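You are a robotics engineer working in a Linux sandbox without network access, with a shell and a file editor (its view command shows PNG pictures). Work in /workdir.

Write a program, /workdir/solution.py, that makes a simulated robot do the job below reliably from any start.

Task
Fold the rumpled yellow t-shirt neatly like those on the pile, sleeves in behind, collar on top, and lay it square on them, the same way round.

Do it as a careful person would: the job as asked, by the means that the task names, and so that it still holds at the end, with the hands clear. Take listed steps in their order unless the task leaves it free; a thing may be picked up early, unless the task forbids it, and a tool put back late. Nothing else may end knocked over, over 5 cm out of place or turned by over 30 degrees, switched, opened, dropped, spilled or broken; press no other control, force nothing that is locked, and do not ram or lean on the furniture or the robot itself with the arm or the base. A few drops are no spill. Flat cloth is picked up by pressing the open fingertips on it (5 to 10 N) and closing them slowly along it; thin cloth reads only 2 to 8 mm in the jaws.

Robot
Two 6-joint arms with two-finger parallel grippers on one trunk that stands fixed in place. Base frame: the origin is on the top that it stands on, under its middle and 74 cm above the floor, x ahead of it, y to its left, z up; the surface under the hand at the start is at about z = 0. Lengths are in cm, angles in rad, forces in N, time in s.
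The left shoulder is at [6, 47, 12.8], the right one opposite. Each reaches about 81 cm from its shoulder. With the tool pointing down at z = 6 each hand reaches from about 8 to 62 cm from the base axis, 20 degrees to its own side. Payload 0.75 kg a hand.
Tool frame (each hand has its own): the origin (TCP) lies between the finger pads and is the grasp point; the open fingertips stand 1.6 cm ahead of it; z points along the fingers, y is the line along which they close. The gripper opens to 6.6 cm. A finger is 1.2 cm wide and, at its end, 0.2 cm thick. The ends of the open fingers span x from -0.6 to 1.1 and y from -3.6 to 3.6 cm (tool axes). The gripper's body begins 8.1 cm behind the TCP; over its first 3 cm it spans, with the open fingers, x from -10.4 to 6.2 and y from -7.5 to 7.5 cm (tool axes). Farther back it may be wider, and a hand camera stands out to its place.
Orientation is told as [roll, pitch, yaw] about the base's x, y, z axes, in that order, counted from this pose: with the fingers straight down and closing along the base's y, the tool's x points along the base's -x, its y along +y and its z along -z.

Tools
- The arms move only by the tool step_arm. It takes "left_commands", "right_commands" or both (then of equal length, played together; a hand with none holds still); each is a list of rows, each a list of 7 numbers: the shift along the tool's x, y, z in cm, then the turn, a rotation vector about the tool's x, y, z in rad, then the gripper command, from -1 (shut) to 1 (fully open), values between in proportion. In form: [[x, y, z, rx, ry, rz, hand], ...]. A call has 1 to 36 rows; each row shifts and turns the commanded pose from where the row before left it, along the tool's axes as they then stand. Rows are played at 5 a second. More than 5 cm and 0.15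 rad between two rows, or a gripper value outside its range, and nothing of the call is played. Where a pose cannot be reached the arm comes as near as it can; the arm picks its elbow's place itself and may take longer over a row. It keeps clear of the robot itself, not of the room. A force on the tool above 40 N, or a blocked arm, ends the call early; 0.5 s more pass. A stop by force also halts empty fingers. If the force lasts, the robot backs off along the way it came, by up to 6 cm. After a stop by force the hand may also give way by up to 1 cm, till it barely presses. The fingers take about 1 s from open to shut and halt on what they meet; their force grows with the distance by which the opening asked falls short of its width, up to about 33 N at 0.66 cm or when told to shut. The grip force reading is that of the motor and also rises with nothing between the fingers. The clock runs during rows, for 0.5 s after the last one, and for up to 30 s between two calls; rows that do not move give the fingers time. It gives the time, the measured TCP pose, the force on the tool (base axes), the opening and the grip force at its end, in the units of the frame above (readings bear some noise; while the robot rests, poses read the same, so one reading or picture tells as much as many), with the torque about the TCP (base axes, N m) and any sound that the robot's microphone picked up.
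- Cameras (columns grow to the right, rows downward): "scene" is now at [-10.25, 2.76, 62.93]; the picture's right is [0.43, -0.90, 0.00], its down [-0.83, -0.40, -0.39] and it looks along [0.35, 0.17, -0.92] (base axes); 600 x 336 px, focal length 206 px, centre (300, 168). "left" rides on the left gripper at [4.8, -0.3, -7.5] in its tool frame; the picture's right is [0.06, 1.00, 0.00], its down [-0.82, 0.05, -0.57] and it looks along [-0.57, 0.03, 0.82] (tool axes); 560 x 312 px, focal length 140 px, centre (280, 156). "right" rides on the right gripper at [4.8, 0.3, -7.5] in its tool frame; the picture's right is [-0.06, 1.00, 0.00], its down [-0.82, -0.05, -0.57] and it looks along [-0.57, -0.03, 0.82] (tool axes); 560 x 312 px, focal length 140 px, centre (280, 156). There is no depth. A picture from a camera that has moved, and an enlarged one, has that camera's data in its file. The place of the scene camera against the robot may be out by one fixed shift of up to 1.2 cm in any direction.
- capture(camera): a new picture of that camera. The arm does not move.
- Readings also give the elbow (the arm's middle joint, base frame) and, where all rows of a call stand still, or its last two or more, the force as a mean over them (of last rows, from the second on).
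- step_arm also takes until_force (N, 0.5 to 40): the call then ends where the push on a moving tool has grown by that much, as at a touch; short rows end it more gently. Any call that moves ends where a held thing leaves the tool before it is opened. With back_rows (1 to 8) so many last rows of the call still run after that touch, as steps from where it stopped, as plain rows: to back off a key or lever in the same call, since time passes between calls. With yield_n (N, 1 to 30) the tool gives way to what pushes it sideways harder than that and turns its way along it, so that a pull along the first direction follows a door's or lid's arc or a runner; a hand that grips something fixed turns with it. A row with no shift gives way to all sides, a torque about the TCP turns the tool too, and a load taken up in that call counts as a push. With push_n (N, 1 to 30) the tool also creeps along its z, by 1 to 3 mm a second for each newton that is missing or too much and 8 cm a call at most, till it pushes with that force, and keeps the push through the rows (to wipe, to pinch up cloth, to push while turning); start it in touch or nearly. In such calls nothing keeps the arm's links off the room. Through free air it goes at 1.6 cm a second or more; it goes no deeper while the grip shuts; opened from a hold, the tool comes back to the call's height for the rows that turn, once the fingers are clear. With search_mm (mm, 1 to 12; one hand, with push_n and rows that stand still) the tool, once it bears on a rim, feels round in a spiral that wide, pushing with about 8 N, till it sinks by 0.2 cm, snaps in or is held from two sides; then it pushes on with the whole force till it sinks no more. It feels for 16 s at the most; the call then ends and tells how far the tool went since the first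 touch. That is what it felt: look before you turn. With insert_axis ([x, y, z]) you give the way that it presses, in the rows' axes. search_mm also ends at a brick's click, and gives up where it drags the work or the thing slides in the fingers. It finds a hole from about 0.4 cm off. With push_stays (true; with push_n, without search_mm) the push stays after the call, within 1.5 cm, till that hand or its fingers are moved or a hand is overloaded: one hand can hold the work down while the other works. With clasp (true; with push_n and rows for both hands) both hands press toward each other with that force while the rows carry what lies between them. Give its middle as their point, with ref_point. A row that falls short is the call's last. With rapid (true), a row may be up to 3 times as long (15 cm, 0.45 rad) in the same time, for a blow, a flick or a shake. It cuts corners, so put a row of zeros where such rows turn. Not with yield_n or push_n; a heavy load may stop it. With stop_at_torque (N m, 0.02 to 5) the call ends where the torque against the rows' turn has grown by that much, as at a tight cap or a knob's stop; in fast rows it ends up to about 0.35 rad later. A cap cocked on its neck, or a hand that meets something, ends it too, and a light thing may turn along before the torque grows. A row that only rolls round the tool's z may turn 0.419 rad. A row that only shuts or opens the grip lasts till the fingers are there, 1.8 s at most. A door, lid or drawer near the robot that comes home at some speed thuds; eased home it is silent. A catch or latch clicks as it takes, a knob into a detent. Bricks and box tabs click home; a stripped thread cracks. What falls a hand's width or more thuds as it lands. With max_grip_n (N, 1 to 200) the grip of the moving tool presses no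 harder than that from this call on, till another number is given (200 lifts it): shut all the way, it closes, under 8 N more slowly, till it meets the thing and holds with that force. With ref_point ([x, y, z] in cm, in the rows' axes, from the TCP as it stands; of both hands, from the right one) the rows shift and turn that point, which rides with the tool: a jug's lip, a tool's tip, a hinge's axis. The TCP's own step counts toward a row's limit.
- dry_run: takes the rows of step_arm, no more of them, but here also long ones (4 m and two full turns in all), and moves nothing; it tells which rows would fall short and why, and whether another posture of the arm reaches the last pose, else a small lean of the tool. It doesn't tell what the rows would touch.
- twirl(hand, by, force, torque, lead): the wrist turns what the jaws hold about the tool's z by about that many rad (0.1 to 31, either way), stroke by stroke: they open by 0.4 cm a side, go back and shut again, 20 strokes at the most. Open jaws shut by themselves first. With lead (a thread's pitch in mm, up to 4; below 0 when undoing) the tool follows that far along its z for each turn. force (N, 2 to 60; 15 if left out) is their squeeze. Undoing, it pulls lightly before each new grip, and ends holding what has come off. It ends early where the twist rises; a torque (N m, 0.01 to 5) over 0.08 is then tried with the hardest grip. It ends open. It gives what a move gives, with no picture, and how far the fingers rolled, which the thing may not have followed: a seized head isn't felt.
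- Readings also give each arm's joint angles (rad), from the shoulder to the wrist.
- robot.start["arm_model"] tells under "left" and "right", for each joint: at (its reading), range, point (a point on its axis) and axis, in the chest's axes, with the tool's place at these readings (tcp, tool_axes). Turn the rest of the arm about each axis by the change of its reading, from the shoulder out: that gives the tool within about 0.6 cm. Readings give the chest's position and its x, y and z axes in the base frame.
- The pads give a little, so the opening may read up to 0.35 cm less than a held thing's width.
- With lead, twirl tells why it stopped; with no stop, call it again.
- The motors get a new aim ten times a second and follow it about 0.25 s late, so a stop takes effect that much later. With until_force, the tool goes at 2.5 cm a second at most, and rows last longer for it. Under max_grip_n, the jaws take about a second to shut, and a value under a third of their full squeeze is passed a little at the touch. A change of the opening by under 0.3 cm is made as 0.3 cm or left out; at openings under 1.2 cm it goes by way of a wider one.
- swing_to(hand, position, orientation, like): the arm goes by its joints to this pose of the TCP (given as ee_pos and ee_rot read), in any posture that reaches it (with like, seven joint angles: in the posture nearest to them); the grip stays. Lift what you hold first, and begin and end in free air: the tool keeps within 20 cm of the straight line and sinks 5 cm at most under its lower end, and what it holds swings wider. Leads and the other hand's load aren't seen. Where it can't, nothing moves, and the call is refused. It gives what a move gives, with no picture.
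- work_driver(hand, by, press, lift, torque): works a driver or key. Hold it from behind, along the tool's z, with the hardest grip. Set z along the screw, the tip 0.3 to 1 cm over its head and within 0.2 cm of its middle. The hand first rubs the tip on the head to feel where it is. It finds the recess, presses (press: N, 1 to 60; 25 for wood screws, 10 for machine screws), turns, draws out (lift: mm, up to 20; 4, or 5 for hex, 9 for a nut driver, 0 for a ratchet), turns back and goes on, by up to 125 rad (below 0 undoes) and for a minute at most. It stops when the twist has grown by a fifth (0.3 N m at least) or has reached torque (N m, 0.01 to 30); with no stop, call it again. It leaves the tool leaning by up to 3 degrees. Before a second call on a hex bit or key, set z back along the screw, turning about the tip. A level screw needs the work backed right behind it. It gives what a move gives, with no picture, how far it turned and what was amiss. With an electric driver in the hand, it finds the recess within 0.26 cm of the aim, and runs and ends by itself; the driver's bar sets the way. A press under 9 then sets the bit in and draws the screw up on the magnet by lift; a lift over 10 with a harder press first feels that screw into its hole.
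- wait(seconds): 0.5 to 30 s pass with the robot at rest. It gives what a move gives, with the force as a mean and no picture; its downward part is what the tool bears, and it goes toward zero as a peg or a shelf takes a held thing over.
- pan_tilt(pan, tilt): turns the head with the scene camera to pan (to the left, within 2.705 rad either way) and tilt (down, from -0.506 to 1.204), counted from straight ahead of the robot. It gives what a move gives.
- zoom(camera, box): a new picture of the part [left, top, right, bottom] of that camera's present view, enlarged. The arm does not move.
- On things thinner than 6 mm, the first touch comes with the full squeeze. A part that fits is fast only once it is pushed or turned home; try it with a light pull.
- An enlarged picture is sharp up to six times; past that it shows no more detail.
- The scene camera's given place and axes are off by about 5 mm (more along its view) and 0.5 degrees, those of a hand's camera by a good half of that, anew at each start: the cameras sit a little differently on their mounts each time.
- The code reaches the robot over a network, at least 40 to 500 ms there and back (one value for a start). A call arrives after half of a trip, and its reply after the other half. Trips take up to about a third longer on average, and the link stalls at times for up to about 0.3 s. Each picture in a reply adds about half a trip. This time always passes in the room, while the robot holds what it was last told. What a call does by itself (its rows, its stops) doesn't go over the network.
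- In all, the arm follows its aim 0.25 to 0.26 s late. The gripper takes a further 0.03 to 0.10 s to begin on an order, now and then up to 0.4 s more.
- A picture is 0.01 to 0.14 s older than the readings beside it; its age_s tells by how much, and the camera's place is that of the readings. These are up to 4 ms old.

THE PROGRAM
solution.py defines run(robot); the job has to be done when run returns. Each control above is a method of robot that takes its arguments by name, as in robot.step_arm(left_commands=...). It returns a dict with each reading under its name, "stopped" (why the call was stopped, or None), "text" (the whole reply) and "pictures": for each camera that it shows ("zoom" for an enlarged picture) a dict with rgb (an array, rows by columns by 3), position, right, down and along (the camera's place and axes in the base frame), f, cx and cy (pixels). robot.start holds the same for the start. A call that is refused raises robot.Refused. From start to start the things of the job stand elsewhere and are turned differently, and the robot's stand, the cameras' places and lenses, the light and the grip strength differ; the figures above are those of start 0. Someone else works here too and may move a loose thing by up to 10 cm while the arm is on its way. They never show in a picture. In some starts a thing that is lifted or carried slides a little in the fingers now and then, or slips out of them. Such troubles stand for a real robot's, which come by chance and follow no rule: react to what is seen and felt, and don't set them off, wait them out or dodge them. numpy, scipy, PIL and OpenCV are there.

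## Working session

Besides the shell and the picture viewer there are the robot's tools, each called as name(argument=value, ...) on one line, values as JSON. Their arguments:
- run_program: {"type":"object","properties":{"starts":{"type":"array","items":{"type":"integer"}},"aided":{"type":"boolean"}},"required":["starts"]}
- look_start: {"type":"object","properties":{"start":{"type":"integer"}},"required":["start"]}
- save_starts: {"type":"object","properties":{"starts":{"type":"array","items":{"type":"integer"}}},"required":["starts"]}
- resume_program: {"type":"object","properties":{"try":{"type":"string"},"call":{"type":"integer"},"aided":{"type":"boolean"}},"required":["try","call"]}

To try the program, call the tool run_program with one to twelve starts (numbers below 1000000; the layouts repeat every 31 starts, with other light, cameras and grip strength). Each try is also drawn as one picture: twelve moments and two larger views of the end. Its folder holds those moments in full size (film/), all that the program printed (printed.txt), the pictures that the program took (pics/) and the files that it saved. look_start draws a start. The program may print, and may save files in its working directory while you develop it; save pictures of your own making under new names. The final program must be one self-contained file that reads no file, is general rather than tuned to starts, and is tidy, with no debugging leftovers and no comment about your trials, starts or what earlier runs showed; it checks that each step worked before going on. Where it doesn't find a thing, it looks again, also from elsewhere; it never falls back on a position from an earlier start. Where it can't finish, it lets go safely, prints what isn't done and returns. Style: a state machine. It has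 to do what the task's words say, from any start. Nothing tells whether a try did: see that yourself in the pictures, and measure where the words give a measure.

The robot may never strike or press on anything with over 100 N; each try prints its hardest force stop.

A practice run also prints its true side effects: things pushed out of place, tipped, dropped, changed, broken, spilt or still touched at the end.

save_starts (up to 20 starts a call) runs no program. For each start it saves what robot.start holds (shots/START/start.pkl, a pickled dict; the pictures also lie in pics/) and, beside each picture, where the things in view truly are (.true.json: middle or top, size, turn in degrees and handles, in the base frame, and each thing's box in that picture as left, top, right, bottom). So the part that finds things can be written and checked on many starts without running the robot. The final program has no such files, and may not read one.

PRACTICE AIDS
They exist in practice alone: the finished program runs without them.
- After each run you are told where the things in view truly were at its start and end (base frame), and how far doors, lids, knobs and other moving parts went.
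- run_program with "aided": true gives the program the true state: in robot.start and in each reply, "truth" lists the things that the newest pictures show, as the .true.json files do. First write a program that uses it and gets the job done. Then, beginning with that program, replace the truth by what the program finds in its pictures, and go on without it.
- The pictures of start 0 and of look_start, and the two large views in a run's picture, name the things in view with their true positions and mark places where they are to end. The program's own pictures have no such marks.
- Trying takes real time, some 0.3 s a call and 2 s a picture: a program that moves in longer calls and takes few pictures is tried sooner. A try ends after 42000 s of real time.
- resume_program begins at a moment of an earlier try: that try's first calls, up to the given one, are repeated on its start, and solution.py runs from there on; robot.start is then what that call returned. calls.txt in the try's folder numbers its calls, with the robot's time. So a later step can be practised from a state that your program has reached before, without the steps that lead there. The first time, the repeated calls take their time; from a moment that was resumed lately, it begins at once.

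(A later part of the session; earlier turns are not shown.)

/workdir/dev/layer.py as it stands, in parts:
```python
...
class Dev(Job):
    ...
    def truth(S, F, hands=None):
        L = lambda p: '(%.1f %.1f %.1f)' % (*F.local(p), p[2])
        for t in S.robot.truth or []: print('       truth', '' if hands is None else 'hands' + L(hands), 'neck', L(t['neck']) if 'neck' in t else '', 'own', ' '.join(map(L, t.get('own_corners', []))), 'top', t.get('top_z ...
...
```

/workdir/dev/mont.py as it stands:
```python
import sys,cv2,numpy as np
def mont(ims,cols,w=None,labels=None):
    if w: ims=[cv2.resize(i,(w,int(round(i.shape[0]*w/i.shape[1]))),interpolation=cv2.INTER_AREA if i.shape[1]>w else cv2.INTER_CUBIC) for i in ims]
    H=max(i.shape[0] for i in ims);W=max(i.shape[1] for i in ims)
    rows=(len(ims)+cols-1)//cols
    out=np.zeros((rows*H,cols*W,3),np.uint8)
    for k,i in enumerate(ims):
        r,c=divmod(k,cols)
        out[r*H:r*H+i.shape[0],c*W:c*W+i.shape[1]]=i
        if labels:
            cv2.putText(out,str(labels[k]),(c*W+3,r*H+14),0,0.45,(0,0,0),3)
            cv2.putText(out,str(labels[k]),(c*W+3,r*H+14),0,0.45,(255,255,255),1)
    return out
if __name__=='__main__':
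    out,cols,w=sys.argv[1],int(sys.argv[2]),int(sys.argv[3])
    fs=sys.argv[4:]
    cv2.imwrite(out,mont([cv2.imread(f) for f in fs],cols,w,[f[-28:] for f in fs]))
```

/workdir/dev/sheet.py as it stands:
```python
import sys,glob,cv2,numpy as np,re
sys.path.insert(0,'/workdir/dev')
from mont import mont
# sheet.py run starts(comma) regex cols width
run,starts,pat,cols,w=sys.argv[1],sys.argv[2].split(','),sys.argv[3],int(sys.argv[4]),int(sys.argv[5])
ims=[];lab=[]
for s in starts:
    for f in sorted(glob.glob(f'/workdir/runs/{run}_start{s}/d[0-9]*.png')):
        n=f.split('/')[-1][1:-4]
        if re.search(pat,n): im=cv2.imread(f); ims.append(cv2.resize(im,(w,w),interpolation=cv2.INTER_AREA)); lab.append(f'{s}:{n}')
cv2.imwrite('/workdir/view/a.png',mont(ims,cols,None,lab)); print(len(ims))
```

```bash
cd /workdir; for s in 93 95 97 112 121 123 96 111; do echo == $s; awk '/ (LAY_ON_PILE|SHIFT_PACKET)$/{f=1;print;next} / [A-Z_]+$/{f=0} f' runs/031_start$s/log.txt | grep -E "plan|press|LAY_ON|SHIFT" | cut -c1-230; done
```

```text
== 93
[126] 219s/7325 SHIFT_PACKET
   plan [2.0, 86.6] 2.7 droop 0.00 ['left'] {'l': [(17, 32), (17, 32)]} 0.0s
     press l r=30 tilt=32 z5.5 F3>z4.0 F3>z1.3 F4>z1.2 F21>z1.2 F12>z1.2 F11>z1.0 F4 e[0.  0.4] W0.71 13s
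   packet State.LAY_ON_PILE stay 0.2 {'left': (4.4, array([-3. ,  2.4])), 'right': (10.6, array([3. , 2.4]))}
[141] 240s/8468 LAY_ON_PILE
   plan [0.0, 4.0, 10.0, 20.0] 12.4 droop 0.65 [] {'l': ['sw0', '46/-30/-6', '46/-30/0', '32/-0/-6'], 'r': ['sw12', '60/-30/-0', '46/-30/-6', '32/-0/-6']} 1.0s
     press l r=26 tilt=32 z5.1 F3>z3.6 F3>z1.3 F3>z1.2 F15>z1.2 F13>z0.9 F4>z0.9 F4 e[-0.4  0.3] W0.68 16s
     press r r=62 tilt=32 z4.7 F3>z3.2 F3>z0.9 F3>z0.7 F14>z0.7 F12>z0.5 F5>z0.2 F8 e[-0.3 -0.3] W0.68 14s
== 95
[86] 156s/5522 LAY_ON_PILE
   plan [0.0, 4.0, 10.0, 20.0] 10.4 droop 0.65 [] {'l': ['sw0', '46/-30/-6', '60/-30/-6', '32/-0/-6'], 'r': ['sw0', '46/-30/-6', '46/-30/-6', '32/-0/-6']} 0.9s
     press l r=33 tilt=32 z4.9 F3>z3.4 F3>z1.2 F4>z1.0 F12>z1.0 F16>z0.7 F4 18s
[106] 186s/6249 LAY_ON_PILE
   plan [0.0, 4.0, 10.0, 20.0] 10.4 droop 0.65 [] {'l': ['sw0', '46/-30/-6', '60/-30/-6', '32/0/-6'], 'r': ['sw0', '46/-30/-6', '46/-30/-6', '32/-0/-6']} 0.9s
     press l r=33 tilt=32 z5.1 F2>z3.6 F3>z1.2 F4>z1.0 F10>z1.0 F14>z0.8 F3>z0.6 F3 e[-0.1  0.5] W0.84 18s
     press r r=54 tilt=32 z4.6 F3>z3.0 F3>z1.5 F14>z1.5 F12>z1.4 F5>z1.3 F3 e[ 0.2 -0.4] W0.86 14s
== 97
[96] 184s/6678 LAY_ON_PILE
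   plan [0.0, 4.0, 10.0, 20.0] 15.2 droop 0.65 [] {'l': ['sw12', '46/-30/-6', '74/-15/6', '32/-0/-6'], 'r': ['sw0', '46/-30/-0', '46/-30/-6', '32/-0/-6']} 0.9s
     press l r=31 tilt=32 z4.8 F2>z3.4 F4>z1.2 F4>z1.1 F13>z1.1 F14>z0.9 F3>z0.8 F1 e[-0.4  0.3] W0.68 22s
     press r r=56 tilt=32 z4.8 F3>z3.4 F2>z1.2 F13>z1.2 F13>z1.0 F6>z0.9 F6 e[-0.1 -0.5] W0.65 16s
== 112
[107] 183s/6469 LAY_ON_PILE
   plan [0.0, 4.0, 10.0, 20.0] 17.6 droop 0.65 [] {'l': ['sw0', '60/-30/0', '60/-30/-6', '32/-0/-12'], 'r': ['sw0', '32/-30/-6', '32/-30/-0', '32/15/-6']} 1.1s
     press l r=33 tilt=32 z5.2 F3>z3.7 F3>z1.2 F3>z0.9 F9>z0.9 F11>z0.7 F6>z0.4 F9 e[0.  0.2] W0.66 18s
     press r r=59 tilt=32 z4.2 F2>z2.8 F2>z1.1 F7>z1.1 F16>z0.8 F3>z1.0 F4 e[-1.   0.1] W0.70 17s
== 121
[156] 260s/9141 LAY_ON_PILE
   plan [0.0, 4.0, 10.0, 20.0] 10.3 droop 0.65 [] {'l': ['sw0', '46/-30/-6', '46/-30/-6', '32/0/-6'], 'r': ['sw0', '60/-30/-6', '46/-30/-6', '32/-0/-6']} 1.1s
     press l r=31 tilt=32 z5.2 F3>z3.8 F4>z1.1 F2>z0.8 F4>z0.8 F20>z0.8 F4>z0.3 F2>z0.1 F3>z0.1 F16>z0.1 F14 19s
[179] 289s/9660 LAY_ON_PILE
   plan [0.0, 4.0, 10.0, 20.0] 10.2 droop 0.65 [] {'l': ['sw0', '46/-30/-6', '46/-30/-6', '32/0/-6'], 'r': ['sw0', '46/-30/-0', '46/-30/-6', '32/0/-6']} 0.9s
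     press l r=30 tilt=32 z5.1 F3>z3.6 F3>z1.2 F4>z0.9 F4>z0.7 F9>z0.7 F17>z0.5 F1 15s
[198] 314s/9992 LAY_ON_PILE
   plan [0.0, 4.0, 10.0, 20.0] 10.2 droop 0.65 [] {'l': ['sw0', '32/-30/-6', '32/-30/-6', '32/-0/-6'], 'r': ['sw0', '46/-30/-0', '46/-30/-6', '32/-0/-6']} 1.2s
     press l r=29 tilt=32 z5.4 F4>z3.7 F3>z1.2 F3>z0.8 F3>z0.7 F17>z0.7 F13>z0.4 F-0 12s
[216] 336s/10168 LAY_ON_PILE
   plan [0.0, 4.0, 10.0, 20.0] 10.1 droop 0.65 [] {'l': ['sw0', '46/-30/-6', '46/-30/-6', '32/0/-6'], 'r': ['sw0', '46/-30/-0', '46/-30/-6', '32/0/-6']} 0.9s
     press l r=29 tilt=32 z5.1 F3>z3.5 F2>z1.3 F4>z1.1 F4>z0.8 F3>z0.7 F15>z0.7 F10>z0.4 F1 12s
== 123
[84] 165s/5827 LAY_ON_PILE
   plan [0.0, 4.0, 10.0, 20.0] 13.6 droop 0.42 [] {'l': ['sw12', '46/-15/-6', '74/-15/6', '32/-0/-6'], 'r': ['sw12', '46/-15/-0', '46/-15/-12', '32/-0/-6']} 1.1s
     press l r=31 tilt=32 z5.1 F3>z3.5 F3>z1.3 F3>z1.0 F4>z0.9 F17>z0.9 F11>z0.7 F4>z0.7 F4 e[-0.4  0.3] W0.68 19s
     press r r=55 tilt=32 z4.4 F3>z2.7 F3>z0.9 F3>z0.9 F15>z0.9 F12>z0.8 F6>z0.5 F7 e[ 0.2 -0.4] W0.80 16s
== 96
[119] 217s/9071 SHIFT_PACKET
   plan [22.4, 26.4] 2.2 droop 0.00 ['right'] {'r': [(69, 32), (69, 32)]} 0.1s
     press r r=53 tilt=32 z5.1 F2>z3.6 F3>z1.1 F9>z1.1 F14>z0.9 F9>z1.1 F10 e[0.1 0.2] W0.99 18s
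   packet State.SHIFT_PACKET stay 13.0 {'left': (7.6, array([3. , 2.4])), 'right': (24.7, array([-3. ,  2.4]))}
[135] 244s/9866 SHIFT_PACKET
   plan [7.6, 24.7] 1.5 droop 0.00 ['left'] {'l': [(-104, 32), (-104, 32)]} 0.0s
     press l r=51 tilt=32 z4.8 F3>z3.2 F4>z1.1 F3>z1.1 F16>z1.1 F12>z0.8 F7>z0.4 F7 e[-0.8  0.3] W0.29 15s
   packet State.LAY_ON_PILE stay 13.5 {'left': (7.3, array([4. , 3.2])), 'right': (25.2, array([-3. ,  2.4]))}
[148] 266s/10305 LAY_ON_PILE
   plan [0.0, 4.0, 10.0, 20.0] 25.7 droop 0.65 [] {'l': ['sw12', '60/-30/-0', '32/-30/-12', '32/15/-6'], 'r': ['sw-12', '32/-30/-6', '60/-15/6', '32/-0/-6']} 1.3s
     press l r=47 tilt=32 z5.0 F3>z3.6 F2>z1.1 F9>z1.1 F13>z0.7 F5>z0.7 F10 e[0.1 0.2] W0.46 14s
   packet State.LAY_ON_PILE stay 12.0 {'left': (9.0, array([3. , 1.8])), 'right': (15.2, array([-3. ,  2.4]))}
[159] 288s/10677 LAY_ON_PILE
   plan [0.0, 4.0, 10.0, 20.0] 26.5 droop 0.65 [] {'l': ['sw12', '46/-15/6', '32/-30/-12', '32/15/-6'], 'r': ['sw-12', '32/-30/-6', '60/-15/6', '32/-0/-6']} 1.3s
     press l r=45 tilt=32 z5.2 F4>z3.6 F4>z1.1 F6>z1.1 F16>z0.7 F3>z0.7 F11 e[-0.8 -0.6] W0.42 14s
== 111
[211] 349s/11473 LAY_ON_PILE
   plan [0.0, 4.0, 10.0, 20.0] 42.0 droop 0.65 [] {'l': ['sw12', '46/-15/-0', '32/-45/-12', '32/15/-6'], 'r': ['sw0', '32/-30/-6', '74/-45/-6', '32/15/-6']} 1.1s
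     press l r=44 tilt=32 z5.2 F3>z3.7 F4>z1.1 F3>z0.9 F12>z0.9 F14>z0.7 F6>z1.3 F15 e[-0.8 -0.8] W0.54 15s
   packet State.SHIFT_PACKET stay 12.6 {'left': (9.1, array([3. , 0.6])), 'right': (34.4, array([-3. ,  2.4]))}
[226] 372s/11734 SHIFT_PACKET
   plan [9.1, 34.4] 2.4 droop 0.00 ['left'] {'l': [(-122, 32), (-122, 32)]} 0.0s
     press l r=49 tilt=32 z5.3 F3>z3.8 F3>z1.0 F4>z0.9 F15>z0.9 F11>z0.8 F9>z1.3 F12 e[-0.5 -0.3] W0.93 14s
[252] 405s/12154 LAY_ON_PILE
   plan [0.0, 4.0, 10.0, 20.0] 43.4 droop 0.65 [] {'l': ['sw24', '32/-15/6', '32/-30/-12', '32/15/-0'], 'r': ['sw0', '32/-30/-6', '74/-45/-6', '32/15/-6']} 1.3s
     press l r=41 tilt=32 z5.0 F3>z3.4 F3>z1.1 F3>z1.0 F14>z1.0 F14>z0.5 F7>z1.3 F18 e[-0.8 -0.7] W0.78 14s
     press r r=55 tilt=32 z4.3 F2>z2.8 F3>z1.1 F8>z1.0 F13>z0.7 F9>z0.7 F12 e[ 0.4 -0.1] W0.72 13s
```

```bash
cd /workdir; python - <<'E'
import json
for s in (109,96,111,95,106):
    last=None; print('==',s)
    for l in open(f'runs/031_start{s}/truth.txt'):
        n,j=l.split(' ',1); T=[t for t in json.loads(j) if t['name'].startswith('folded') and t['centre'][2]>4.5]
        if T and (last is None or max(abs(a-b) for a,b in zip(T[0]['centre'],last))>.15): last=T[0]['centre']; print(n,last,T[0]['yaw'],end=' | ')
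    print()
E
python dev/sheet.py 031 109,106,123 'held|end' 8 200
```

```text
== 109
3 [29.3, -32.1, 5.2] -109.0 | 117 [27.5, -28.9, 5.2] -107.0 | 
== 96
3 [13.4, 23.1, 5.2] 90.0 | 118 [13.3, 24.0, 5.2] 90.0 | 
== 111
3 [3.2, 23.2, 5.2] 71.0 | 
== 95
3 [22.8, -16.9, 5.2] -86.0 | 
== 106
3 [28.6, -32.8, 5.2] -57.0 | 
21
```

View /workdir/view/a.png

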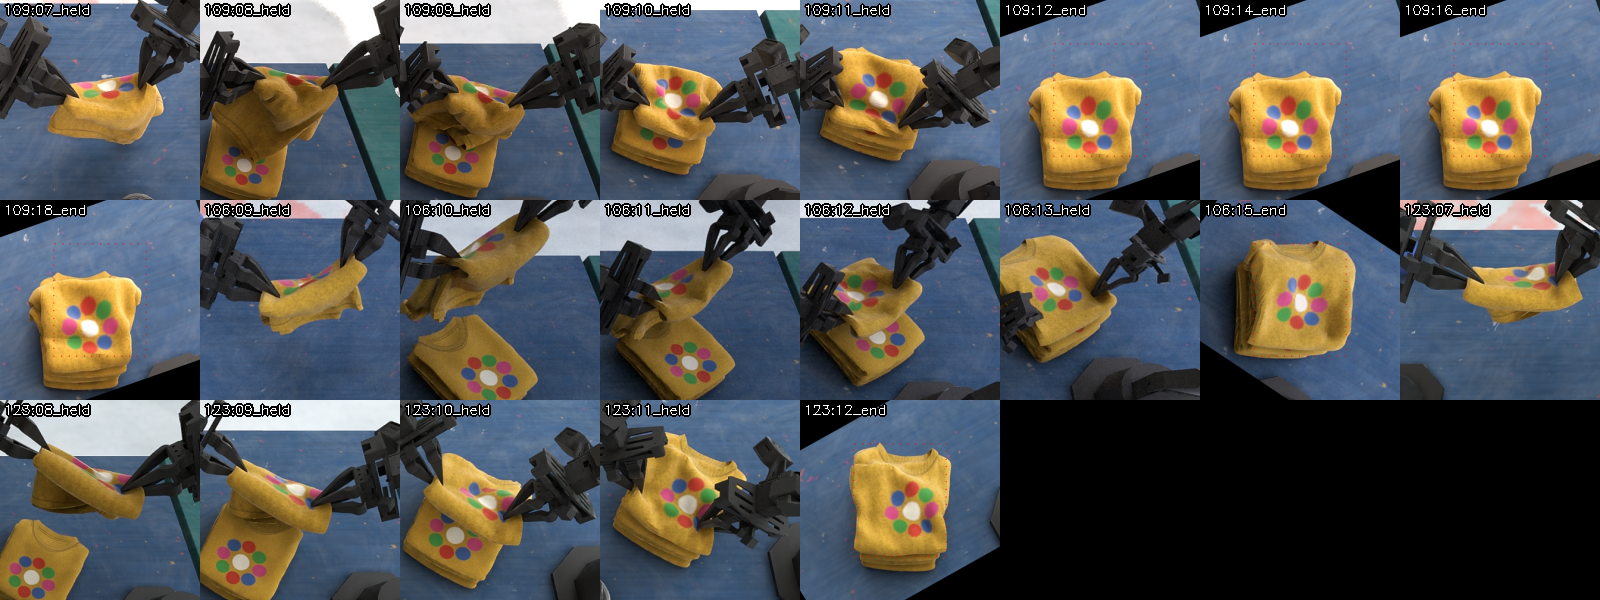

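```bash
cd /workdir; wc -l src/*.py
```

```text
   176 src/a_geometry.py
   154 src/b_motion.py
   126 src/c_vision.py
   149 src/d_pattern.py
   302 src/e_room.py
   210 src/f_plan.py
   202 src/g_hands.py
   234 src/h_survey.py
   537 src/i_job.py
  2090 total
```

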